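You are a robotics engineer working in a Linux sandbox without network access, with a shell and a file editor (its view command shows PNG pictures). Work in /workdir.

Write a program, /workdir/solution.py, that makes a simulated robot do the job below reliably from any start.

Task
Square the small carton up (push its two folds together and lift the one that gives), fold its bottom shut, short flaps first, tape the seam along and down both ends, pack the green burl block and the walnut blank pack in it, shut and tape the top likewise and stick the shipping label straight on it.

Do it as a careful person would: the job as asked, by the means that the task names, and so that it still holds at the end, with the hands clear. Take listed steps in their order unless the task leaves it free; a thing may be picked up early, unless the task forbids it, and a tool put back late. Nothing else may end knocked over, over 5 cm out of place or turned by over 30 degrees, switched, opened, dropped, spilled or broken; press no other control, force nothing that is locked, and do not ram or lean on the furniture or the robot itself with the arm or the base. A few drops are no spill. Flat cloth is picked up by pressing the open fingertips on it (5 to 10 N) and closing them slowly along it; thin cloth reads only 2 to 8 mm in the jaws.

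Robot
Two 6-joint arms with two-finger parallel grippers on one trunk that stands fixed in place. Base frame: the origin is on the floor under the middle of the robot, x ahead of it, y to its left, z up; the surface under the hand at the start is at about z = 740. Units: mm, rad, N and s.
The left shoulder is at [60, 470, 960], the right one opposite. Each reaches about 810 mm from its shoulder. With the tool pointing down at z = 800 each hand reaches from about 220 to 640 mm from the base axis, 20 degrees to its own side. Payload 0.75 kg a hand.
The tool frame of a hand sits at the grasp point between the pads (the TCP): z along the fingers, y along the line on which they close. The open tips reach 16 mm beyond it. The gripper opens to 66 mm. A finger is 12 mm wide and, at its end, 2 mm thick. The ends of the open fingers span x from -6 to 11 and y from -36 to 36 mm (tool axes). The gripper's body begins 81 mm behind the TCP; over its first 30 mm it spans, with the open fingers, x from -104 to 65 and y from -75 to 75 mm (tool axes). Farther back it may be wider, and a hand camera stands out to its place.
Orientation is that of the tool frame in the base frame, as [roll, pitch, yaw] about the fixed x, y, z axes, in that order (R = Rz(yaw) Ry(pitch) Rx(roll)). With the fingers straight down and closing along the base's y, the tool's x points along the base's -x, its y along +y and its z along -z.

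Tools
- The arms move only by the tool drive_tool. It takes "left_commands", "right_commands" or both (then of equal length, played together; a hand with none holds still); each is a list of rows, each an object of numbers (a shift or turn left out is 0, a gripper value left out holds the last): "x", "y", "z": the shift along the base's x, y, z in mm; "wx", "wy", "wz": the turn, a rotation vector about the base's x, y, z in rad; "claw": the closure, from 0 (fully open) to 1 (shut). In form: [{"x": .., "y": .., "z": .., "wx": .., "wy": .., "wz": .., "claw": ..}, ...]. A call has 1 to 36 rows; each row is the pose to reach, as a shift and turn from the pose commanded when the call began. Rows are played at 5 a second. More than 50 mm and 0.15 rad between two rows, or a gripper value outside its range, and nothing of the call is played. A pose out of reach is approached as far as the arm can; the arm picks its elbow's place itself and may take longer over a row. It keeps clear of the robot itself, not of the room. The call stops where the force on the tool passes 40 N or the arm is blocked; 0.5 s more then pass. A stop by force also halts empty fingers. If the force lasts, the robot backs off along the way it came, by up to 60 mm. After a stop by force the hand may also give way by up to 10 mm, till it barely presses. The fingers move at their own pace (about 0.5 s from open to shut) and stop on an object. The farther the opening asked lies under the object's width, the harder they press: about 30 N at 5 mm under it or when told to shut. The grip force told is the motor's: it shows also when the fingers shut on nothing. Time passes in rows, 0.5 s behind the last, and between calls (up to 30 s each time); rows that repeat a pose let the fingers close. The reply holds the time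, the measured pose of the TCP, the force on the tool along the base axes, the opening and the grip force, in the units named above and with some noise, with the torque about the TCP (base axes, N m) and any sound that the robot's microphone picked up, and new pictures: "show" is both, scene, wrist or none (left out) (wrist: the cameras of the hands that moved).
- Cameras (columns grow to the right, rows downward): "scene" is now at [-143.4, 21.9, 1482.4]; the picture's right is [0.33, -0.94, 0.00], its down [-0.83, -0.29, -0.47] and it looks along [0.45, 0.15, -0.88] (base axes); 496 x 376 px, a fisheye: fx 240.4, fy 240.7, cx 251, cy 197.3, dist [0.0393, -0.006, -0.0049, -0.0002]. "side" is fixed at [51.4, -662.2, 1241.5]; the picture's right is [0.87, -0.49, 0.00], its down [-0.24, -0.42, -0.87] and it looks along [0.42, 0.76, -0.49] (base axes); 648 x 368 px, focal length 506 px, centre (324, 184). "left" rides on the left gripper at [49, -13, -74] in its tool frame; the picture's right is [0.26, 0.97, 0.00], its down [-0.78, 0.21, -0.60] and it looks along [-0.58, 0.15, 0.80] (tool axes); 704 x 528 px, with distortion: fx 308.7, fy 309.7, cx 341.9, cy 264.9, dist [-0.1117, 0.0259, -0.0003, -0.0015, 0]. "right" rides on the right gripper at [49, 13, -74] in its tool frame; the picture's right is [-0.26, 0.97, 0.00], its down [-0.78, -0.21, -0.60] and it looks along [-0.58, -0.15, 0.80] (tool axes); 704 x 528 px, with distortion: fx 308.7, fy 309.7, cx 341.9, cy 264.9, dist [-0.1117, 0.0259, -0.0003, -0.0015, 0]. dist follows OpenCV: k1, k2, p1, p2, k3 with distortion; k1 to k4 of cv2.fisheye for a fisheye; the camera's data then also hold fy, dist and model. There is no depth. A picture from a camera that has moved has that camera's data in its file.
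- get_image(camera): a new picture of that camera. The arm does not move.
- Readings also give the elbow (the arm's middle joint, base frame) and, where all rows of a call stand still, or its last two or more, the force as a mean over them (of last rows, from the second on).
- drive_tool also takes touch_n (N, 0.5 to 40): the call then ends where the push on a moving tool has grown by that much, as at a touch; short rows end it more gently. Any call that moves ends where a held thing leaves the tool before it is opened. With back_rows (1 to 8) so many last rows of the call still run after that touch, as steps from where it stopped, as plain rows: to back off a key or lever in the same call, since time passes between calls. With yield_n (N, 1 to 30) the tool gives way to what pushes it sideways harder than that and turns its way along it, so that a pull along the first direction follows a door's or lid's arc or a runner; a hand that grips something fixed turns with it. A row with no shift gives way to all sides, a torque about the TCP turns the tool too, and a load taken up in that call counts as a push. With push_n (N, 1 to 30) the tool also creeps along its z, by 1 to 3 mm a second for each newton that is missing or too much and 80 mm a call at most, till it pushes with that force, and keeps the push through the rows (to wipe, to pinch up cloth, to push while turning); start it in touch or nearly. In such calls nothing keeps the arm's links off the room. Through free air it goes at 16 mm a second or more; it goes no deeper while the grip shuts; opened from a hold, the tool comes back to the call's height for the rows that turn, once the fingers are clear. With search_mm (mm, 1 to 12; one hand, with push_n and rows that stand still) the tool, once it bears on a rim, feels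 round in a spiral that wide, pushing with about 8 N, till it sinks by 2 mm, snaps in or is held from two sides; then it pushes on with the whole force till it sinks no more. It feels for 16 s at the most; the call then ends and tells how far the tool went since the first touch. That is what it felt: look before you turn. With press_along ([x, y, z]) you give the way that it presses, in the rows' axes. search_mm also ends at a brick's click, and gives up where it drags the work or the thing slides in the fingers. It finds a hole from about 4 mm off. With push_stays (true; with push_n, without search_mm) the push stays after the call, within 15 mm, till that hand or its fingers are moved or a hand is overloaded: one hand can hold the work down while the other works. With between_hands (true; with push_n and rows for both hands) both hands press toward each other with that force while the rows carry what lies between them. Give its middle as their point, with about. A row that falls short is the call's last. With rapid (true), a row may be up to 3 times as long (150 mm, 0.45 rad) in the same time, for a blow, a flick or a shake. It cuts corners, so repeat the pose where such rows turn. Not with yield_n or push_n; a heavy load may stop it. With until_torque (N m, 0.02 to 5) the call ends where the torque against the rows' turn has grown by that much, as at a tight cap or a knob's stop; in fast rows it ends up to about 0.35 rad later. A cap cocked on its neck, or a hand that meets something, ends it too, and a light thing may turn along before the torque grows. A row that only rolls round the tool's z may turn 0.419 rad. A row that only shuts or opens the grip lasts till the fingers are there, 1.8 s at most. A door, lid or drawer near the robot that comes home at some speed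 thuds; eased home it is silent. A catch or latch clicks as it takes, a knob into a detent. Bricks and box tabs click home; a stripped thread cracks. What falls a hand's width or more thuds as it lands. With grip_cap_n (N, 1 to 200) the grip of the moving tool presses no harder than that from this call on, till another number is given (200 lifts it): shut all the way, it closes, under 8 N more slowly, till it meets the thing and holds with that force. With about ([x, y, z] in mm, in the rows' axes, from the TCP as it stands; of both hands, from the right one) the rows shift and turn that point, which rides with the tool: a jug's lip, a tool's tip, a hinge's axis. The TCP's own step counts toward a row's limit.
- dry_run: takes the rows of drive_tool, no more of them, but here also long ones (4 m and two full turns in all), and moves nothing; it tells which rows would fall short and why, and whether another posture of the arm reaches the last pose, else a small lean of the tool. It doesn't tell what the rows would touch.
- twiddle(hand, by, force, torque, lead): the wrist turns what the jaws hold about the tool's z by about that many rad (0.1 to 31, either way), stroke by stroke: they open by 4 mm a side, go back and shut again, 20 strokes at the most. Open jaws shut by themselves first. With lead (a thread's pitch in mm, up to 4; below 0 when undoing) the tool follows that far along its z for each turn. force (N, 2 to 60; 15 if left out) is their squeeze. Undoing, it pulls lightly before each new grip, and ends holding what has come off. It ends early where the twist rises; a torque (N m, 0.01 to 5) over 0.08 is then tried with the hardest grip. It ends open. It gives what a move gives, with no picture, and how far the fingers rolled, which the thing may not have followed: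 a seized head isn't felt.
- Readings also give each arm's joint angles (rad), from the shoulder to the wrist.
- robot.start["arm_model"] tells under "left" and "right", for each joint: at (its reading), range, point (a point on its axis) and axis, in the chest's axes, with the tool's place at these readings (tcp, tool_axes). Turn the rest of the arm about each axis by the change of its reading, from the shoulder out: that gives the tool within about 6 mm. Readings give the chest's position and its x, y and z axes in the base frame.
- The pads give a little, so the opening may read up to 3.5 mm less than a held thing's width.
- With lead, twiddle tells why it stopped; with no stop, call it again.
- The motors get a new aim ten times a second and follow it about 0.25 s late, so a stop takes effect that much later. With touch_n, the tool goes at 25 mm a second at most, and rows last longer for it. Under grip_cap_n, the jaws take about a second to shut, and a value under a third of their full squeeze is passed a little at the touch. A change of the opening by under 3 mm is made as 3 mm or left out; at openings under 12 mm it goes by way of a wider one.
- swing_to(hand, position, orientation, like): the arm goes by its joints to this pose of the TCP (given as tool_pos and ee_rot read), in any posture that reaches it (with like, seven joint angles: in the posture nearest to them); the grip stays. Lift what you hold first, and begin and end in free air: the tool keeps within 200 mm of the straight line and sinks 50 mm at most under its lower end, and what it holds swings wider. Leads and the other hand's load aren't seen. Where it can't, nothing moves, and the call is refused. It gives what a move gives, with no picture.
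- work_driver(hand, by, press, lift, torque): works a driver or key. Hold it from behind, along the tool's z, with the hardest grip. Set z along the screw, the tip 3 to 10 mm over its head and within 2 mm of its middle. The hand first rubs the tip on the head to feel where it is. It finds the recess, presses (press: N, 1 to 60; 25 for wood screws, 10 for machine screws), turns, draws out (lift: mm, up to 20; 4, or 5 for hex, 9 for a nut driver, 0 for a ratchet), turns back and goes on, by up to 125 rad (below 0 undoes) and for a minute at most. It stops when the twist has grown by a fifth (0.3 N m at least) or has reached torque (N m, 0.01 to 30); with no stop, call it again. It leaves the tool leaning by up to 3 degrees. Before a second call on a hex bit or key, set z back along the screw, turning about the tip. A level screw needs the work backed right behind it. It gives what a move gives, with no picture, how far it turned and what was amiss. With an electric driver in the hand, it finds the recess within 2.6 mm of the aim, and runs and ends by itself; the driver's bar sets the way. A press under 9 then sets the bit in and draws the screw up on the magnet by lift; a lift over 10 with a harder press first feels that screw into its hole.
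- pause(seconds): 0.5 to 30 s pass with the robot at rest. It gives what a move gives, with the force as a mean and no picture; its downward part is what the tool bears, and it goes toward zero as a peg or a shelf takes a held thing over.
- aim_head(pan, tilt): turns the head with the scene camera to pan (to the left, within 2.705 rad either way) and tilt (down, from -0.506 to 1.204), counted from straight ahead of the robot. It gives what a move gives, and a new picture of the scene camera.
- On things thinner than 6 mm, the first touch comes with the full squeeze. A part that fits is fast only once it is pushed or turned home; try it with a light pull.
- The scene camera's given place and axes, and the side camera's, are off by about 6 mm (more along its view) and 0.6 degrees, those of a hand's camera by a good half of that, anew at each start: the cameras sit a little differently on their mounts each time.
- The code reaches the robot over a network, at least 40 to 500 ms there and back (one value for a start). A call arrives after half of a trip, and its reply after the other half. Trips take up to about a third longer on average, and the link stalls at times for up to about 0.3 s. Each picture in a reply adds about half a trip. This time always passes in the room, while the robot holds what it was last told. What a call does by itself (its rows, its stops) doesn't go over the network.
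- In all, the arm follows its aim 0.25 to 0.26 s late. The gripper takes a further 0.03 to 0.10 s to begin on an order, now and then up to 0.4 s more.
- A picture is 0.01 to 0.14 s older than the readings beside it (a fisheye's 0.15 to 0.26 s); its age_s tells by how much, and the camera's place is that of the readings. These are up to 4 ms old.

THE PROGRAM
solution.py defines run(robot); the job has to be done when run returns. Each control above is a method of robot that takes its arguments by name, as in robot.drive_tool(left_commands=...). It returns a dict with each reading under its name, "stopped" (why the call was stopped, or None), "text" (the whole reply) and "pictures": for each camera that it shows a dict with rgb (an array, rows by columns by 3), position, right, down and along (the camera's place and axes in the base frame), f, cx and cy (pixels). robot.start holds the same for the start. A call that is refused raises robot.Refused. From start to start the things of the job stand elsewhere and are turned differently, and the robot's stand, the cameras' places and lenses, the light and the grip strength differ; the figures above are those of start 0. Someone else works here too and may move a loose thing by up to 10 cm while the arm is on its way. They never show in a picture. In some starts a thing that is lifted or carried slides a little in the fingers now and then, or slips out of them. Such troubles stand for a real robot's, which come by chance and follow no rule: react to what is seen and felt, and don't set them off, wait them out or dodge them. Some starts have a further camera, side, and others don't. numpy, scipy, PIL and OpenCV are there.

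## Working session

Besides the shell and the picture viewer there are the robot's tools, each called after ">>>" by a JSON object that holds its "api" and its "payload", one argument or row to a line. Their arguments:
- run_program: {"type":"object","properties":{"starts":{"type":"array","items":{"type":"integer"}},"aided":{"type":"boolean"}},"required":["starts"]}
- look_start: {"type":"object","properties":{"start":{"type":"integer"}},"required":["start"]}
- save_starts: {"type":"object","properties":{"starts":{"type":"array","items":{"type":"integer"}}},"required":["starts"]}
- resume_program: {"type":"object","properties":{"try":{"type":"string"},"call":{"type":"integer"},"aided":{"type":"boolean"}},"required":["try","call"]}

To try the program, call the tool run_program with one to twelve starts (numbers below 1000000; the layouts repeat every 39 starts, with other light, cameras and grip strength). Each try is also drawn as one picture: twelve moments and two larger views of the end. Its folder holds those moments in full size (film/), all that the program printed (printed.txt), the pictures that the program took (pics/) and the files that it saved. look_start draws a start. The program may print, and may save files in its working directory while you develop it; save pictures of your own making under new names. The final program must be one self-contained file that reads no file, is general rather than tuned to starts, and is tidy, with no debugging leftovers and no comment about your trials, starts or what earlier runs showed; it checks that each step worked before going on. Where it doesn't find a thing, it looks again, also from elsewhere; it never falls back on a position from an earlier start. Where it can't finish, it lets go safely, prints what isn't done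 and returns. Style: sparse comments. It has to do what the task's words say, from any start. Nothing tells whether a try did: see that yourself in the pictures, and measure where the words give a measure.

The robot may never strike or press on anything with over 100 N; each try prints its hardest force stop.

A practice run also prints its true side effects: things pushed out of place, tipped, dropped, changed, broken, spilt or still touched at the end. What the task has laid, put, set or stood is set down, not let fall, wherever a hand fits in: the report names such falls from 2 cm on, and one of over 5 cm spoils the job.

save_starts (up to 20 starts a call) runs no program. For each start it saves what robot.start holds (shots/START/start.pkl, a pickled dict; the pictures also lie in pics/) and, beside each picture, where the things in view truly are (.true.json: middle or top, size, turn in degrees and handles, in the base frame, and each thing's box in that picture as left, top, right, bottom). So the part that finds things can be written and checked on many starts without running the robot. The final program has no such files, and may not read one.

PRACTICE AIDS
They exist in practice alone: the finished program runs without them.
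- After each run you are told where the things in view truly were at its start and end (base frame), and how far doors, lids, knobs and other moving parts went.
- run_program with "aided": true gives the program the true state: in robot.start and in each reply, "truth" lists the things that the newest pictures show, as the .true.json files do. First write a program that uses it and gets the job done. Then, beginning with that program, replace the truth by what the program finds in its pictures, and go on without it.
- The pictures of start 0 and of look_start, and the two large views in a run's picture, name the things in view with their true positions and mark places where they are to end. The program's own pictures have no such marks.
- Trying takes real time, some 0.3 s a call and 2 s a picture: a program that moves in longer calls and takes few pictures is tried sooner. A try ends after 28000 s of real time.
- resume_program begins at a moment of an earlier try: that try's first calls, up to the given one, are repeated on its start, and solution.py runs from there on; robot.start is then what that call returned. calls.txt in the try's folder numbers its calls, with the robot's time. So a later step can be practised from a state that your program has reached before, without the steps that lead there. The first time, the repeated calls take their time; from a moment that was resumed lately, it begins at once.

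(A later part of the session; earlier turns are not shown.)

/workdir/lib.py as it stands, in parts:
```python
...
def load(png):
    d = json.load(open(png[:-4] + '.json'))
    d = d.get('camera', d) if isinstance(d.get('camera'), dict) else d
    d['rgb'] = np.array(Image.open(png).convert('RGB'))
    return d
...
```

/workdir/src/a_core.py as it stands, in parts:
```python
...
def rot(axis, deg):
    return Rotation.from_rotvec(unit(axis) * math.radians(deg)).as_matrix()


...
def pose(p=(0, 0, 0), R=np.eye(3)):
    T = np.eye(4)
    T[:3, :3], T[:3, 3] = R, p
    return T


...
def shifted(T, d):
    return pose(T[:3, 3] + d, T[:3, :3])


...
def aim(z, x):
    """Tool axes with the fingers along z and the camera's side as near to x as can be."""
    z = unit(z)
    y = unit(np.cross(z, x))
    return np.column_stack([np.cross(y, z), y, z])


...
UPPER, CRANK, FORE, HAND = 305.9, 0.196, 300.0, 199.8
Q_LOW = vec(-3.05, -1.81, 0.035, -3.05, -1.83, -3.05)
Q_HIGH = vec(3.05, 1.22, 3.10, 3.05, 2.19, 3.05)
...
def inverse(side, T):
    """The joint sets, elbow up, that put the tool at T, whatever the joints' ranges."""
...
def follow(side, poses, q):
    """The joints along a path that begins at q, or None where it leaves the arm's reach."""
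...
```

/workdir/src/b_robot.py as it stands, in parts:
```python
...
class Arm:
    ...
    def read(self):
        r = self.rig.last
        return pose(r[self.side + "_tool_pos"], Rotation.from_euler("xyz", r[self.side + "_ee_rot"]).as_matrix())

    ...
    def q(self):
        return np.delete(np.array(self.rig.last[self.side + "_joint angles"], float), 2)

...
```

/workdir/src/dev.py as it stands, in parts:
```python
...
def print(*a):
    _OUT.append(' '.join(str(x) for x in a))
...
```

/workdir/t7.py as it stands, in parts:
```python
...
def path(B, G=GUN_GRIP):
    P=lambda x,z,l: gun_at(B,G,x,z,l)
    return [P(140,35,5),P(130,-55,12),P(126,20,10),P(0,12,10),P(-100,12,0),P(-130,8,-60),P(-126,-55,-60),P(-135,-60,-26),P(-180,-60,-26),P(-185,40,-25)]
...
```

View /workdir/v/a.png

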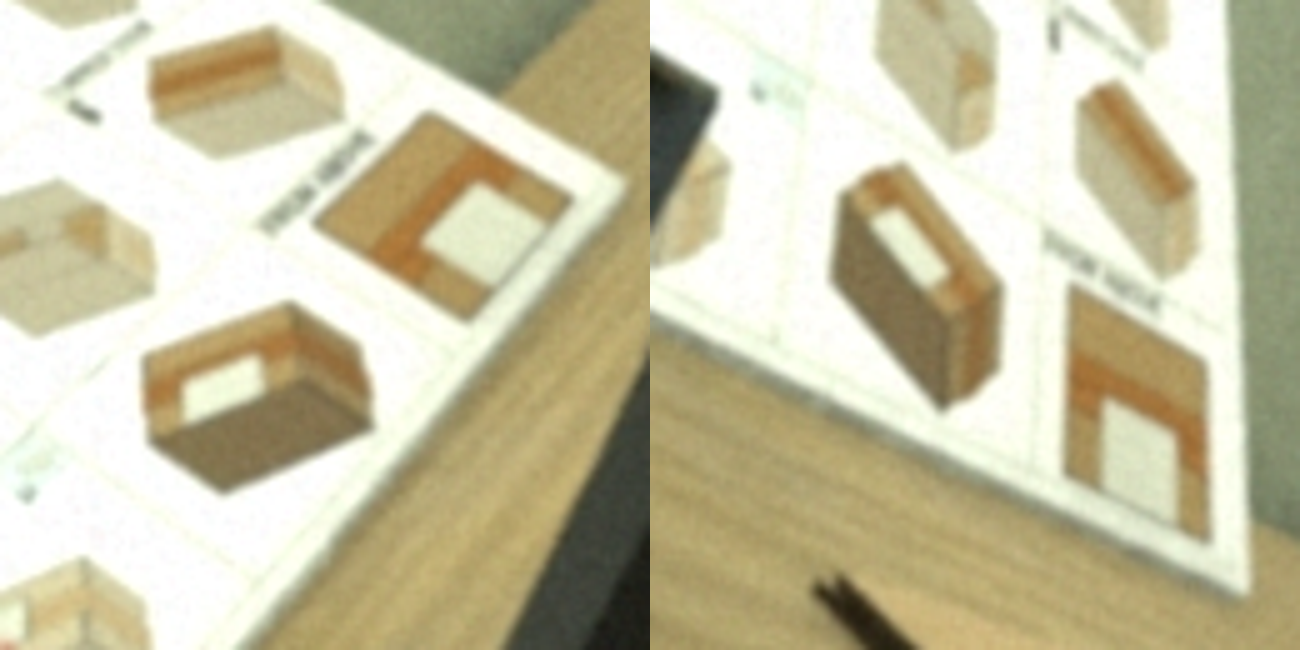

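```bash
cd /workdir && cat > t9.py <<'EOF'
import json,glob
for f in ('a_core','c_carton','e_moves'): exec(open('src/%s.py'%f).read())
np.set_printoptions(precision=2, suppress=True, linewidth=200)
def grip(p,flip): return pose((-52,0,0), aim(rot(Y,p)@X, Y*flip))
def sc(path,k):
    s=inverse('left',path[0])
    if not s: return -9,None
    w=follow('left',path,s[k])
    if w is None: return -9,None
    return min(min((q-Q_LOW).min(),(Q_HIGH-q).min(),q[2]-CRANK-0.15,abs(q[4])-0.1) for q in w), w[0]
for s in range(39):
    T={t['name']:t for f in glob.glob(f'shots/{s}/pics/*.true.json') for t in json.load(open(f))['things']}
    t=T['shipping label']; A=pose(t['centre'],rot(Z,t['yaw']+90))
    o=[]
    for p in (25,35):
      for flip in (1,-1):
        G=A@grip(p,flip); path=[shifted(G,-50*A[:3,0]+20*Z),G,shifted(G,-40*A[:3,0]+80*Z)]
        o.append('/'.join('%5.2f'%max(-1,sc(path,k)[0]) for k in (0,1)))
    if s%2==0: print(s,t['centre'],t['yaw'],o, sc(path,0)[1])
for c,y in (((360,-76),-35),((400,-90),-42),((350,-90),-28)):
    A=pose((*c,848),rot(Z,y))@pose((0,-33,0))
    for flip in (1,-1):
        G=A@grip(35,flip); path=[shifted(G,80*Z),G,shifted(G,-40*A[:3,0])]
        print(c,y,flip,[sc(path,k) for k in (0,1)])
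EOF
python3 t9.py | sed 's/np.float64//g;s/array//g'
```

```text
0 [547.0, 231.0, 815.0] -90.0 [' 0.61/ 0.61', ' 0.61/ 0.61', ' 0.52/ 0.52', ' 0.52/ 0.52'] [ 0.82  0.42  2.2  -1.89  0.68 -2.19]
2 [596.0, 250.0, 815.0] -70.0 [' 0.46/ 0.46', ' 0.46/ 0.46', ' 0.51/ 0.34', ' 0.34/ 0.51'] [ 0.83  0.61  1.79 -1.37  0.88 -2.51]
4 [555.0, 140.0, 815.0] -90.0 [' 0.48/ 0.48', ' 0.48/ 0.48', ' 0.54/ 0.34', ' 0.34/ 0.54'] [ 0.96  0.57  1.89 -1.57  0.74 -2.46]
6 [589.0, 170.0, 815.0] -93.0 [' 0.50/ 0.50', ' 0.50/ 0.50', ' 0.46/ 0.35', ' 0.35/ 0.46'] [ 0.83  0.54  1.94 -1.76  0.62 -2.39]
8 [555.0, 190.0, 815.0] -90.0 [' 0.55/ 0.55', ' 0.55/ 0.55', ' 0.54/ 0.45', ' 0.45/ 0.54'] [ 0.88  0.49  2.06 -1.74  0.7  -2.32]
10 [546.0, 31.0, 815.0] -62.0 ['-1.00/-1.00', '-1.00/-1.00', '-1.00/-1.00', '-1.00/-1.00'] None
12 [505.0, 190.0, 815.0] -90.0 [' 0.60/ 0.60', ' 0.60/ 0.60', ' 0.61/ 0.53', ' 0.53/ 0.61'] [ 1.    0.43  2.18 -1.7   0.77 -2.24]
14 [575.0, 227.0, 815.0] -88.0 [' 0.56/ 0.56', ' 0.56/ 0.56', ' 0.51/ 0.46', ' 0.46/ 0.51'] [ 0.79  0.47  2.09 -1.81  0.67 -2.28]
16 [586.0, 269.0, 815.0] -80.0 [' 0.55/ 0.55', ' 0.55/ 0.55', ' 0.56/ 0.45', ' 0.45/ 0.56'] [ 0.75  0.49  2.06 -1.7   0.72 -2.32]
18 [561.0, 253.0, 815.0] -127.0 [' 0.43/ 0.57', ' 0.43/ 0.57', ' 0.32/ 0.32', ' 0.32/ 0.32'] [ 0.2   0.36  2.32  2.43  0.57 -1.21]
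20 [522.0, 292.0, 815.0] -86.0 [' 0.67/ 0.67', ' 0.67/ 0.67', ' 0.56/ 0.56', ' 0.56/ 0.56'] [ 0.78  0.34  2.38 -1.96  0.73 -2.05]
22 [494.0, 61.0, 815.0] -92.0 [' 0.43/ 0.43', ' 0.43/ 0.43', ' 0.48/ 0.30', ' 0.30/ 0.48'] [ 1.17  0.64  1.74 -1.37  0.86 -2.55]
24 [554.0, 204.0, 815.0] -118.0 ['-0.08/ 0.49', '-0.08/ 0.49', '-0.08/ 0.18', '-0.08/ 0.18'] [ 0.5   0.37  2.32 -3.12  0.5  -1.58]
26 [519.0, 173.0, 815.0] -100.0 [' 0.61/ 0.61', ' 0.61/ 0.61', ' 0.47/ 0.47', ' 0.47/ 0.47'] [ 0.9   0.41  2.23 -2.01  0.65 -2.14]
28 [555.0, 140.0, 815.0] -90.0 [' 0.48/ 0.48', ' 0.48/ 0.48', ' 0.54/ 0.34', ' 0.34/ 0.54'] [ 0.96  0.57  1.89 -1.57  0.74 -2.46]
30 [548.0, -20.0, 815.0] -88.0 [' 0.11/ 0.11', ' 0.11/ 0.11', ' 0.14/-0.02', '-0.02/ 0.14'] [ 1.15  0.95  1.09 -1.11  1.01 -2.93]
32 [584.0, 305.0, 815.0] -118.0 [' 0.32/ 0.54', ' 0.32/ 0.54', ' 0.27/ 0.27', ' 0.27/ 0.27'] [ 0.14  0.36  2.33  2.58  0.55 -1.28]
34 [606.0, 128.0, 815.0] -85.0 [' 0.36/ 0.36', ' 0.36/ 0.36', ' 0.40/ 0.18', ' 0.18/ 0.40'] [ 0.91  0.7   1.61 -1.39  0.78 -2.67]
36 [547.0, 172.0, 815.0] -103.0 [' 0.58/ 0.58', ' 0.58/ 0.58', ' 0.38/ 0.38', ' 0.38/ 0.38'] [ 0.81  0.43  2.19 -2.16  0.57 -2.11]
38 [505.0, 190.0, 815.0] -90.0 [' 0.60/ 0.60', ' 0.60/ 0.60', ' 0.61/ 0.53', ' 0.53/ 0.61'] [ 1.    0.43  2.18 -1.7   0.77 -2.24]
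(360, -76) -35 1 [((0.4807634507522076), ([ 1.34,  0.52,  1.57, -1.23,  0.62,  0.06])), ((-0.032764990788660686), ([ 1.34,  0.52,  1.57,  1.92, -0.62, -3.08]))]
(360, -76) -35 -1 [((-0.032764990788660686), ([ 1.34,  0.52,  1.57, -1.23,  0.62, -3.08])), ((0.4807634507522076), ([ 1.34,  0.52,  1.57,  1.92, -0.62,  0.06]))]
(400, -90) -42 1 [((0.2992666877510973), ([ 1.23,  0.54,  1.54, -1.19,  0.43, -0.11])), ((-0.6439827220012733), ([ 1.23,  0.54,  1.54,  1.95, -0.43,  3.03]))]
(400, -90) -42 -1 [((-0.6439827220012733), ([ 1.23,  0.54,  1.54, -1.19,  0.43,  3.03])), ((0.2992666877510973), ([ 1.23,  0.54,  1.54,  1.95, -0.43, -0.11]))]
(350, -90) -28 1 [((0.4580341550833835), ([ 1.4 ,  0.62,  1.39, -1.13,  0.8 ,  0.04])), ((-0.05349731529363844), ([ 1.4 ,  0.62,  1.39,  2.01, -0.8 , -3.1 ]))]
(350, -90) -28 -1 [((-0.05349731529363844), ([ 1.4 ,  0.62,  1.39, -1.13,  0.8 , -3.1 ])), ((0.4580341550833835), ([ 1.4 ,  0.62,  1.39,  2.01, -0.8 ,  0.04]))]
```

```bash
cd /workdir && ls -la src ex | head -100 && wc -l src/*.py
```

```text
ex:
total 196
drwxr-xr-x  2 agent agent 4096 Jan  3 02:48 .
drwxr-xr-x 10 agent agent 4096 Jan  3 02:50 ..
-rw-r--r--  1 agent agent 1040 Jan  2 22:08 drag.py
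-rw-r--r--  1 agent agent 1766 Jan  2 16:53 e1.py
-rw-r--r--  1 agent agent 1166 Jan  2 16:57 e2.py
-rw-r--r--  1 agent agent 1280 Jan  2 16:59 e3.py
-rw-r--r--  1 agent agent 1342 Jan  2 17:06 e4.py
-rw-r--r--  1 agent agent 1886 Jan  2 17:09 e5.py
-rw-r--r--  1 agent agent 1484 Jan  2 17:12 e6.py
-rw-r--r--  1 agent agent 1821 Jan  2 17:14 e7.py
-rw-r--r--  1 agent agent 1185 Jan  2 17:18 e8.py
-rw-r--r--  1 agent agent 1801 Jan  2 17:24 e9.py
-rw-r--r--  1 agent agent 1431 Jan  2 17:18 erect0.py
-rw-r--r--  1 agent agent 2082 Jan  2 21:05 f1.py
-rw-r--r--  1 agent agent 1430 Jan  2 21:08 f2.py
-rw-r--r--  1 agent agent 1410 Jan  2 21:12 f3.py
-rw-r--r--  1 agent agent 2848 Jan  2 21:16 f4.py
-rw-r--r--  1 agent agent 1426 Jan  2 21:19 f5.py
-rw-r--r--  1 agent agent 1332 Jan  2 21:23 f6.py
-rw-r--r--  1 agent agent 2912 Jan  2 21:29 f7.py
-rw-r--r--  1 agent agent 2807 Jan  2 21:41 f8.py
-rw-r--r--  1 agent agent  808 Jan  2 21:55 g1.py
-rw-r--r--  1 agent agent 1042 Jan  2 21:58 g2.py
-rw-r--r--  1 agent agent  641 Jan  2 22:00 g3.py
-rw-r--r--  1 agent agent 1532 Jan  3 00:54 gunlib.py
-rw-r--r--  1 agent agent 3803 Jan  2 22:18 h1.py
-rw-r--r--  1 agent agent  537 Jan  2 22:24 h2.py
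-rw-r--r--  1 agent agent  557 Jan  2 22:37 h3.py
-rw-r--r--  1 agent agent  553 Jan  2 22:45 h4.py
-rw-r--r--  1 agent agent  272 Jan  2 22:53 h5.py
-rw-r--r--  1 agent agent 1125 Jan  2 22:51 h6.py
-rw-r--r--  1 agent agent  479 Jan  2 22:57 h7.py
-rw-r--r--  1 agent agent  520 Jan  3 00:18 h8.py
-rw-r--r--  1 agent agent  698 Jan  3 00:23 i1.py
-rw-r--r--  1 agent agent  382 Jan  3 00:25 i2.py
-rw-r--r--  1 agent agent  368 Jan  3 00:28 i3.py
-rw-r--r--  1 agent agent  937 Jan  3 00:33 i4.py
-rw-r--r--  1 agent agent  556 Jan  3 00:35 i5.py
-rw-r--r--  1 agent agent  808 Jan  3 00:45 i6.py
-rw-r--r--  1 agent agent 1582 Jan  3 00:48 i7.py
-rw-r--r--  1 agent agent  919 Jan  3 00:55 i8.py
-rw-r--r--  1 agent agent 1625 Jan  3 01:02 i9.py
-rw-r--r--  1 agent agent  840 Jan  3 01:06 j1.py
-rw-r--r--  1 agent agent  681 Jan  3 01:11 j2.py
-rw-r--r--  1 agent agent  762 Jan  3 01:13 j3.py
-rw-r--r--  1 agent agent  769 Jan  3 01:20 k1.py
-rw-r--r--  1 agent agent  976 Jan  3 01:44 k2.py
-rw-r--r--  1 agent agent  469 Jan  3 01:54 k3.py
-rw-r--r--  1 agent agent  650 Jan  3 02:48 l1.py

src:
total 60
drwxr-xr-x  2 agent agent  4096 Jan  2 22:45 .
drwxr-xr-x 10 agent agent  4096 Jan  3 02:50 ..
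-rw-r--r--  1 agent agent  6495 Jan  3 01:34 a_core.py
-rw-r--r--  1 agent agent 11705 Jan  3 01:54 b_robot.py
-rw-r--r--  1 agent agent  1383 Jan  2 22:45 c_carton.py
-rw-r--r--  1 agent agent  7532 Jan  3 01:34 dev.py
-rw-r--r--  1 agent agent 18680 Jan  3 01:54 e_moves.py
  213 src/a_core.py
  237 src/b_robot.py
   26 src/c_carton.py
  137 src/dev.py
  397 src/e_moves.py
 1010 total
```

```bash
cd /workdir && cat src/a_core.py src/b_robot.py src/c_carton.py
```

```text
import math

import cv2
import numpy as np
from scipy import ndimage
from scipy.optimize import least_squares
from scipy.spatial.transform import Rotation

X, Y, Z = np.eye(3)
DOWN = np.diag([-1.0, 1.0, -1.0])


class Failed(Exception):
    pass


def vec(*a):
    return np.array(a, float)


def unit(v):
    return np.asarray(v, float) / np.linalg.norm(v)


def rot(axis, deg):
    return Rotation.from_rotvec(unit(axis) * math.radians(deg)).as_matrix()


def rotvec(R):
    return Rotation.from_matrix(R).as_rotvec()


def from_rotvec(w):
    return Rotation.from_rotvec(w).as_matrix()


def pose(p=(0, 0, 0), R=np.eye(3)):
    T = np.eye(4)
    T[:3, :3], T[:3, 3] = R, p
    return T


def inv(T):
    return pose(-T[:3, :3].T @ T[:3, 3], T[:3, :3].T)


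def apply(T, p):
    return np.asarray(p, float) @ T[:3, :3].T + T[:3, 3]


def shifted(T, d):
    return pose(T[:3, 3] + d, T[:3, :3])


def blend(A, B, s):
    w = rotvec(B[:3, :3] @ A[:3, :3].T)
    return pose(A[:3, 3] + s * (B[:3, 3] - A[:3, 3]), from_rotvec(s * w) @ A[:3, :3])


def gap(A, B):
    return np.linalg.norm(B[:3, 3] - A[:3, 3]), np.linalg.norm(rotvec(B[:3, :3] @ A[:3, :3].T))


def aim(z, x):
    """Tool axes with the fingers along z and the camera's side as near to x as can be."""
    z = unit(z)
    y = unit(np.cross(z, x))
    return np.column_stack([np.cross(y, z), y, z])


def ry(a):
    c, s = math.cos(a), math.sin(a)
    return np.array([[c, 0, s], [0, 1, 0], [-s, 0, c]])


def rz(a):
    c, s = math.cos(a), math.sin(a)
    return np.array([[c, -s, 0], [s, c, 0], [0, 0, 1]])


UPPER, CRANK, FORE, HAND = 305.9, 0.196, 300.0, 199.8
Q_LOW = vec(-3.05, -1.81, 0.035, -3.05, -1.83, -3.05)
Q_HIGH = vec(3.05, 1.22, 3.10, 3.05, 2.19, 3.05)
SIGN = {"left": -1, "right": 1}


def shoulder(side):
    return vec(60, -470 * SIGN[side], 960)


def forward(side, q, joints=False):
    s = SIGN[side]
    R = rz(s * q[0])
    elbow = shoulder(side) + R @ ry(q[1] + CRANK) @ Z * UPPER
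    R = R @ ry(q[1] + q[2])
    wrist = elbow + R[:, 2] * FORE
    R = R @ rz(s * q[3]) @ ry(q[4]) @ rz(s * q[5])
    T = pose(wrist + R[:, 2] * HAND, R)
    return (T, elbow, wrist) if joints else T


def inverse(side, T):
    """The joint sets, elbow up, that put the tool at T, whatever the joints' ranges."""
    s = SIGN[side]
    w = T[:3, 3] - T[:3, 2] * HAND - shoulder(side)
    c = (w @ w - UPPER ** 2 - FORE ** 2) / (2 * UPPER * FORE)
    if abs(c) >= 1:
        return []
    bend = math.acos(c)
    waist = math.atan2(w[1], w[0])
    q1 = math.atan2(math.hypot(w[0], w[1]), w[2]) - math.atan2(FORE * math.sin(bend), UPPER + FORE * c) - CRANK
    q2 = bend + CRANK
    M = (rz(waist) @ ry(q1 + q2)).T @ T[:3, :3]
    out = []
    for k in (1, -1):
        q3 = math.atan2(k * M[1, 2], k * M[0, 2])
        q5 = math.atan2(k * M[2, 1], -k * M[2, 0])
        out.append(vec(s * waist, q1, q2, s * q3, k * math.acos(np.clip(M[2, 2], -1, 1)), s * q5))
    return out


def nearest(side, T, q):
    """The joints that follow on from q when the tool goes to T."""
    sets = inverse(side, T)
    for p in sets:
        p[[3, 5]] = q[[3, 5]] + (p[[3, 5]] - q[[3, 5]] + math.pi) % (2 * math.pi) - math.pi
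    return min(sets, key=lambda p: np.abs(p - q).sum()) if sets else None


def margin(q):
    return min((q - Q_LOW).min(), (Q_HIGH - q).min(), q[2] - CRANK - 0.15, q[4] - 0.1)


def finely(poses):
    fine = poses[:1]
    for A, B in zip(poses, poses[1:]):
        n = math.ceil(max(gap(A, B)[0] / 40, gap(A, B)[1] / 0.15, 1))
        fine += [blend(A, B, (k + 1) / n) for k in range(n)]
    return fine


def follow(side, poses, q):
    """The joints along a path that begins at q, or None where it leaves the arm's reach."""
    way = []
    for T in finely(poses):
        q = nearest(side, T, q)
        if q is None:
            return None
        way.append(q)
    return np.array(way)


def ease(side, poses):
    """How far a path stays from the joints' ends and from a straight wrist, and the joints to begin it with."""
    sets = inverse(side, poses[0])
    way = follow(side, poses, sets[0]) if sets else None
    if way is None:
        return -9.0, None
    return min(0.3, *map(margin, way), 0.8 - np.abs(np.diff(way, axis=0)).max(initial=0)), way[0]


def posture(side, *poses):
    score, q = ease(side, list(poses))
    if score < -0.08:
        raise Failed(f"the {side} hand can't reach {poses[-1][:3, 3].round()}")
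    return q


class Camera:
    def __init__(self, picture, T=None):
        self.rgb = picture["rgb"]
        self.T = pose(picture["position"], np.column_stack([picture[k] for k in ("right", "down", "along")]))
        u, _, vt = np.linalg.svd(self.T[:3, :3])
        self.T[:3, :3] = u @ vt
        if T is not None:
            self.T = T
        self.K = np.array([[picture["f"], 0, picture["cx"]], [0, picture.get("fy", picture["f"]), picture["cy"]], [0, 0, 1.0]])
        self.fisheye = picture.get("model") == "fisheye"
        self.dist = np.array(picture.get("dist", np.zeros(5)), float)

    def pixels(self, p):
        """Pixels of points given in the camera's own frame."""
        z = np.maximum(p[..., 2], 1e-3)
        x, y = p[..., 0] / z, p[..., 1] / z
        r2 = x * x + y * y
        d = self.dist
        if self.fisheye:
            r = np.sqrt(r2) + 1e-9
            t = np.arctan(r)
            k = t * (1 + d[0] * t ** 2 + d[1] * t ** 4 + d[2] * t ** 6 + d[3] * t ** 8) / r
            u, v = x * k, y * k
        else:
            m = np.minimum(r2, 3.0)
            k = 1 + d[0] * m + d[1] * m ** 2 + d[4] * m ** 3
            u = x * k + 2 * d[2] * x * y + d[3] * (m + 2 * np.minimum(x * x, 3))
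            v = y * k + d[2] * (m + 2 * np.minimum(y * y, 3)) + 2 * d[3] * x * y
        return np.stack([self.K[0, 0] * u + self.K[0, 2], self.K[1, 1] * v + self.K[1, 2]], -1)

    def project(self, p):
        return self.pixels(apply(inv(self.T), p))

    def rays(self, px):
        px = np.asarray(px, float).reshape(-1, 1, 2)
        if self.fisheye:
            n = cv2.fisheye.undistortPoints(px, self.K, self.dist)
        else:
            n = cv2.undistortPointsIter(px, self.K, self.dist, None, None, (cv2.TERM_CRITERIA_COUNT, 20, 0))
        d = np.column_stack([n.reshape(-1, 2), np.ones(len(px))]) @ self.T[:3, :3].T
        return d / np.linalg.norm(d, axis=1, keepdims=True)

    def on_plane(self, px, point, normal=Z):
        d, o = self.rays(px), self.T[:3, 3]
        return o + d * (((point - o) @ normal) / (d @ normal))[:, None]


STIFFNESS = vec(90, 207, 225, 75, 140, 18)
SAG = vec(0, 10, 10.5, 0, 0, 0) / 1000
PLAY = vec(4.5, 6.5, 7, 5, 3.5, 4) / 1000
NO_FORCE = np.zeros(3)
CLUTTER = 815.0
HULL = np.array([(0, s * y, z, r) for s in (1, -1) for y, z, r in ((33, 8, 9), (40, -35, 16), (60, -96, 20), (20, -96, 25))]
                + [(50, 0, -78, 20), (-82, 0, -115, 28), (-40, 0, -125, 20), (0, 0, -140, 35), (0, 0, -195, 40)], float)


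def row(base, T, claw):
    d = T[:3, 3] - base[:3, 3]
    w = rotvec(T[:3, :3] @ base[:3, :3].T)
    out = dict(zip(("x", "y", "z", "wx", "wy", "wz"), map(float, (*d, *w))))
    if claw is not None:
        out["claw"] = float(claw)
    return out


def along_path(poses, p):
    """The pose on a path that lies nearest to the point p."""
    best = []
    for A, B in zip(poses, poses[1:]):
        d = B[:3, 3] - A[:3, 3]
        best.append(blend(A, B, np.clip((p - A[:3, 3]) @ d / max(d @ d, 1e-9), 0, 1)))
    return min(best, key=lambda T: np.linalg.norm(T[:3, 3] - p))


class Arm:
    """goal is where the tool is meant to be; cmd is what the soft joints are told so that it gets there."""

    def __init__(self, rig, side):
        self.rig, self.side = rig, side
        self.effort, self.trend, self.lost = NO_FORCE, np.zeros(6), True
        self.carry()
        self.cmd, self.goal = self.felt_command(), self.read

    def carry(self, weight=0.0, middle=(0, 0, 0), point=(0, 0, 0), balls=()):
        """What the hand holds: its weight, its middle, the point where efforts act and balls round it (tool frame)."""
        self.weight, self.points = weight, np.array([middle, point], float)
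        self.hull = np.vstack([HULL, *balls])

    def balls(self, q):
        T, elbow, wrist = forward(self.side, q, True)
        arm = [wrist + s * (elbow - wrist) for s in (0.2, 0.4, 0.6)]
        return np.vstack([apply(T, self.hull[:, :3]), arm]), np.append(self.hull[:, 3], [35] * 3)

    @property
    def read(self):
        r = self.rig.last
        return pose(r[self.side + "_tool_pos"], Rotation.from_euler("xyz", r[self.side + "_ee_rot"]).as_matrix())

    @property
    def q(self):
        return np.delete(np.array(self.rig.last[self.side + "_joint angles"], float), 2)

    @property
    def opening(self):
        return self.rig.last[self.side + "_finger_gap"]

    @property
    def force(self):
        return np.array(self.rig.last[self.side + "_contact_force"], float)

    def command(self, q, effort, trend):
        loads, torque = np.array([Z * self.weight, effort]), 0
        if loads.any():
            p = apply(forward(self.side, q), self.points)
            torque = vec(*(np.sum((apply(forward(self.side, q + d), self.points) - p) * loads) * 10 for d in np.eye(6) * 1e-4))
        return forward(self.side, q - SAG + PLAY * trend + torque / STIFFNESS)

    def felt_command(self):
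        return self.command(nearest(self.side, self.read, self.q), -self.force - Z * self.weight, 0)

    def gave_up(self, cmd):
        """After lagging far behind, the robot drops its command; the motors' force tells whether it has."""
        felt, told = self.felt_command()[:3, 3] - self.read[:3, 3], cmd[:3, 3] - self.read[:3, 3]
        return math.hypot(*told[:2]) > 18 and felt[:2] @ told[:2] < 0.35 * told[:2] @ told[:2]

    def commands(self, steps):
        q, out = nearest(self.side, self.goal, self.q), []
        q = self.q if q is None else q
        for T, effort in steps:
            new = nearest(self.side, T, q)
            if new is None or margin(new) < -0.05:
                raise Failed(f"the {self.side} hand can't reach {T[:3, 3].round()}")
            self.trend, q = np.clip(self.trend + (new - q) / 0.004, -1, 1), new
            out.append(self.command(q, effort, self.trend))
        return out


class Rig:
    def __init__(self, robot):
        self.robot, self.last = robot, robot.start
        self.left, self.right = Arm(self, "left"), Arm(self, "right")
        self.obstacles, self.sounds = {}, []

    def call(self, name, **args):
        reply = getattr(self.robot, name)(**args)
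        if "left_tool_pos" in reply:
            self.last = reply
        self.sounds += [str(v) for k, v in reply.items() if "heard" in k]
        return reply

    def play(self, commands, gaps, **options):
        """Send lists of commanded poses of equal length; returns why it was stopped, or None."""
        arms = list(commands)
        rows = {a: [] for a in arms}
        for i in range(len(commands[arms[0]])):
            at = {a: rows[a][-1] if rows[a] else a.cmd for a in arms}
            n = max(1, *(math.ceil(max(d / 49, w / 0.147)) for d, w in (gap(at[a], commands[a][i]) for a in arms)))
            for a in arms:
                rows[a] += [blend(at[a], commands[a][i], (k + 1) / n) for k in range(n)]
        total = len(rows[arms[0]])
        size = math.ceil(total / math.ceil(total / 36))
        claws = {a: 1 - g / 66 for a, g in gaps.items() if g is not None}
        for i in range(0, total, size):
            lists = {a.side + "_commands": [row(a.cmd, T, claws.get(a)) for T in rows[a][i:i + size]] for a in arms}
            reply = self.call("drive_tool", **lists, **options)
            stop = reply["stopped"] or ""
            for a in arms:
                played = [a.cmd] + rows[a][i:i + size]
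                short = any(key.startswith(a.side + " hand") and "reach" in key for key in reply)
                if "row's line" in stop:
                    a.cmd, a.lost = along_path(played, a.read[:3, 3]), True
                elif stop or short or a.gave_up(played[-1]):
                    a.cmd, a.lost = a.felt_command(), True
                    stop = stop or "out of reach" * short
                else:
                    a.cmd = played[-1]
            if stop:
                return stop

    def drive(self, paths, gaps={}, efforts={}, speed=150.0, spin=0.6, hold=0, **options):
        """Take the tools through lists of poses while they exert forces (one for all poses, or one for each)."""
        arms = list(paths)
        steps = {a: [] for a in arms}
        at = {a: (a.goal, a.effort) for a in arms}
        for i in range(len(paths[arms[0]])):
            to = {a: (paths[a][i], np.broadcast_to(efforts.get(a, NO_FORCE), (len(paths[a]), 3))[i]) for a in arms}
            n = 1
            for a in arms:
                d, w = gap(at[a][0], to[a][0])
                ramp = np.linalg.norm(to[a][1] - at[a][1]) / 4
                n = max(n, math.ceil(max(d / min(speed / 5, 40), w / min(spin / 5, 0.125), ramp) - 1e-6))
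            for a in arms:
                steps[a] += [(blend(at[a][0], to[a][0], s), at[a][1] + s * (to[a][1] - at[a][1])) for s in np.arange(1, n + 1) / n]
            at = to
        commands = {a: a.commands(steps[a] + steps[a][-1:] * hold) for a in arms}
        stop = self.play(commands, gaps, **options)
        for a in arms:
            a.goal, a.effort = (a.read, NO_FORCE) if stop else at[a]
        return stop

    def push(self, paths, gaps={}, efforts={}, **options):
        """Like drive, for fingers that only push: losing touch is no reason to stop."""
        for _ in range(4):
            stop = self.drive(paths, gaps, efforts, **options)
            if not stop or "left the tool" not in stop:
                return stop
            paths = {a: p[-1:] for a, p in paths.items()}
            efforts = {a: np.reshape(f, (-1, 3))[-1] for a, f in efforts.items()}

    def go(self, arm, *poses, opening=None, effort=NO_FORCE, **options):
        return self.drive({arm: list(poses) or [arm.goal]}, {arm: opening}, {arm: effort}, **options)

    def seat(self, arm, effort):
        """Press with this force wherever the surface turns out to be; returns the shift from where it was expected."""
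        way, total = unit(effort), np.zeros(3)
        for _ in range(4):
            self.push({arm: [arm.goal]}, efforts={arm: effort})
            slack = (apply(arm.read, arm.points[1]) - apply(arm.goal, arm.points[1])) @ way
            print('     slack %.1f F %s' % (slack, arm.force))
            if abs(slack) < 1.5:
                break
            arm.goal, total = shifted(arm.goal, slack * way), total + slack * way
        return total

    def room(self, arm, q, others):
        """The distances of an arm from the things on the table, from each obstacle and from other balls."""
        p, r = arm.balls(q)
        out = [p[:, 2] - CLUTTER]
        for T, half in self.obstacles.values():
            e = np.abs(apply(inv(T), p)) - half
            out.append(np.linalg.norm(np.maximum(e, 0), axis=1) + np.minimum(e.max(1), 0))
        out += [(np.linalg.norm(p[:, None] - c, axis=2) - s).min(1) for c, s in others]
        return (np.array(out) - r).min(1)

    def route(self, arm, start, end, others):
        """Joints from start to end; the hand rises and draws in at either end as far as it must to pass clear."""
        legs = []
        for q in (start, end):
            T = forward(arm.side, q)
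            home = unit((shoulder(arm.side) + 150 * X - T[:3, 3]) * (1, 1, 0))
            steps = ((0, 0), (50, 0), (40, 70), (110, 60), (110, 160), (190, 160))
            ways = [follow(arm.side, [T, shifted(T, up * Z + min(up, back) / 3 * home), shifted(T, up * Z + back * home)], q) for up, back in steps]
            legs.append([w if k else w[:1] for k, w in enumerate(ways) if w is not None and (k == 0 or min(map(margin, w)) > 0)])
        wanted = np.minimum(np.minimum(self.room(arm, start, others), self.room(arm, end, others)) - 3, 25)
        best = (-np.inf, None)
        for _, i, j in sorted((i + j, i, j) for i in range(len(legs[0])) for j in range(len(legs[1]))):
            out, back = legs[0][i], legs[1][j][::-1]
            n = math.ceil(np.abs(back[0] - out[-1]).max() / 0.12) + 1
            way = np.vstack([out, np.linspace(out[-1], back[0], n + 1)[1:-1], back])
            best = max(best, (min((self.room(arm, q, others) - wanted).min() for q in way), way), key=lambda b: b[0])
            if best[0] >= 0:
                break
        return best[1]

    def travel(self, targets, gaps={}):
        """Go to poses in free air, or to given joint angles."""
        starts = {a: nearest(a.side, a.goal, a.q) for a in (self.left, self.right)}
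        ends = {**starts, **{a: T if np.ndim(T) == 1 else posture(a.side, T) for a, T in targets.items()}}
        ways = {a: self.route(a, starts[a], ends[a], [b.balls(q[b]) for q in (starts, ends) for b in q if b is not a]) for a in targets}
        n = max(len(w) for w in ways.values())
        paths = {a: [forward(a.side, w[min(i, len(w) - 1)]) for i in range(1, n)] for a, w in ways.items()}
        stop = self.drive(paths, gaps, speed=200.0)
        for a in targets:
            if a.lost and not stop:
                stop = self.swing(a, a.goal)
        return stop

    def swing(self, arm, T, like=None):
        q = nearest(arm.side, T, arm.q if like is None else like)
        if q is None:
            raise Failed(f"the {arm.side} hand can't reach {T[:3, 3].round()}")
        arm.trend = np.clip((q - arm.q) / 0.004, -1, 1)
        cmd = arm.command(q, NO_FORCE, arm.trend)
        reply = self.call("swing_to", hand=arm.side, position=[float(a) for a in cmd[:3, 3]],
                          orientation=[float(a) for a in Rotation.from_matrix(cmd[:3, :3]).as_euler("xyz")],
                          like=[float(a) for a in np.insert(q, 2, 0)])
        arm.effort, arm.lost = NO_FORCE, bool(reply["stopped"])
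        arm.cmd, arm.goal = (arm.felt_command(), arm.read) if arm.lost else (cmd, T)
        return reply["stopped"]

    def picture(self, name):
        return self.robot.get_image(camera=name)["pictures"][name]


TABLE = 740.0
LONG, SHORT, DEEP, FLAP, CARD = 220.0, 150.0, 101.0, 76.0, 3.6
LYING = np.array([[0, 0, 1], [1, 0, 0], [0, 1, 0.0]])


def panels(angle=90.0, upper=(0, 0, 0, 0), lower=(0, 0, 0, 0)):
    """Pose and half sizes of the walls, the upper and the lower flaps, each four in the order -y, +x, +y, -x.

    The carton's frame has x along the seam and z along the tube; a panel's z points outward."""
    a = math.radians(angle)
    d = vec(-math.cos(a), math.sin(a), 0) * SHORT / 2
    corners = [-X * LONG / 2 - d, X * LONG / 2 - d, X * LONG / 2 + d, -X * LONG / 2 + d]
    walls, flaps = [], {1: [], -1: []}
    for i in range(4):
        p, q = corners[i], corners[(i + 1) % 4]
        along, half = unit(q - p), np.linalg.norm(q - p) / 2
        out, reach = np.cross(along, Z), DEEP / 2 - CARD * (i % 2)
        walls.append((pose((p + q) / 2 + out * CARD / 2, np.column_stack([along, Z, out])), vec(half, reach, CARD / 2)))
        for s, bends in ((1, upper), (-1, lower)):
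            b = math.radians(bends[i])
            up, face = s * Z * math.cos(b) - out * math.sin(b), out * math.cos(b) + s * Z * math.sin(b)
            middle = (p + q) / 2 + s * Z * reach + up * FLAP / 2 + face * CARD / 2
            flaps[s].append((pose(middle, np.column_stack([np.cross(up, face), up, face])), vec(half - 3, FLAP / 2, CARD / 2)))
    return walls + flaps[1] + flaps[-1]
```

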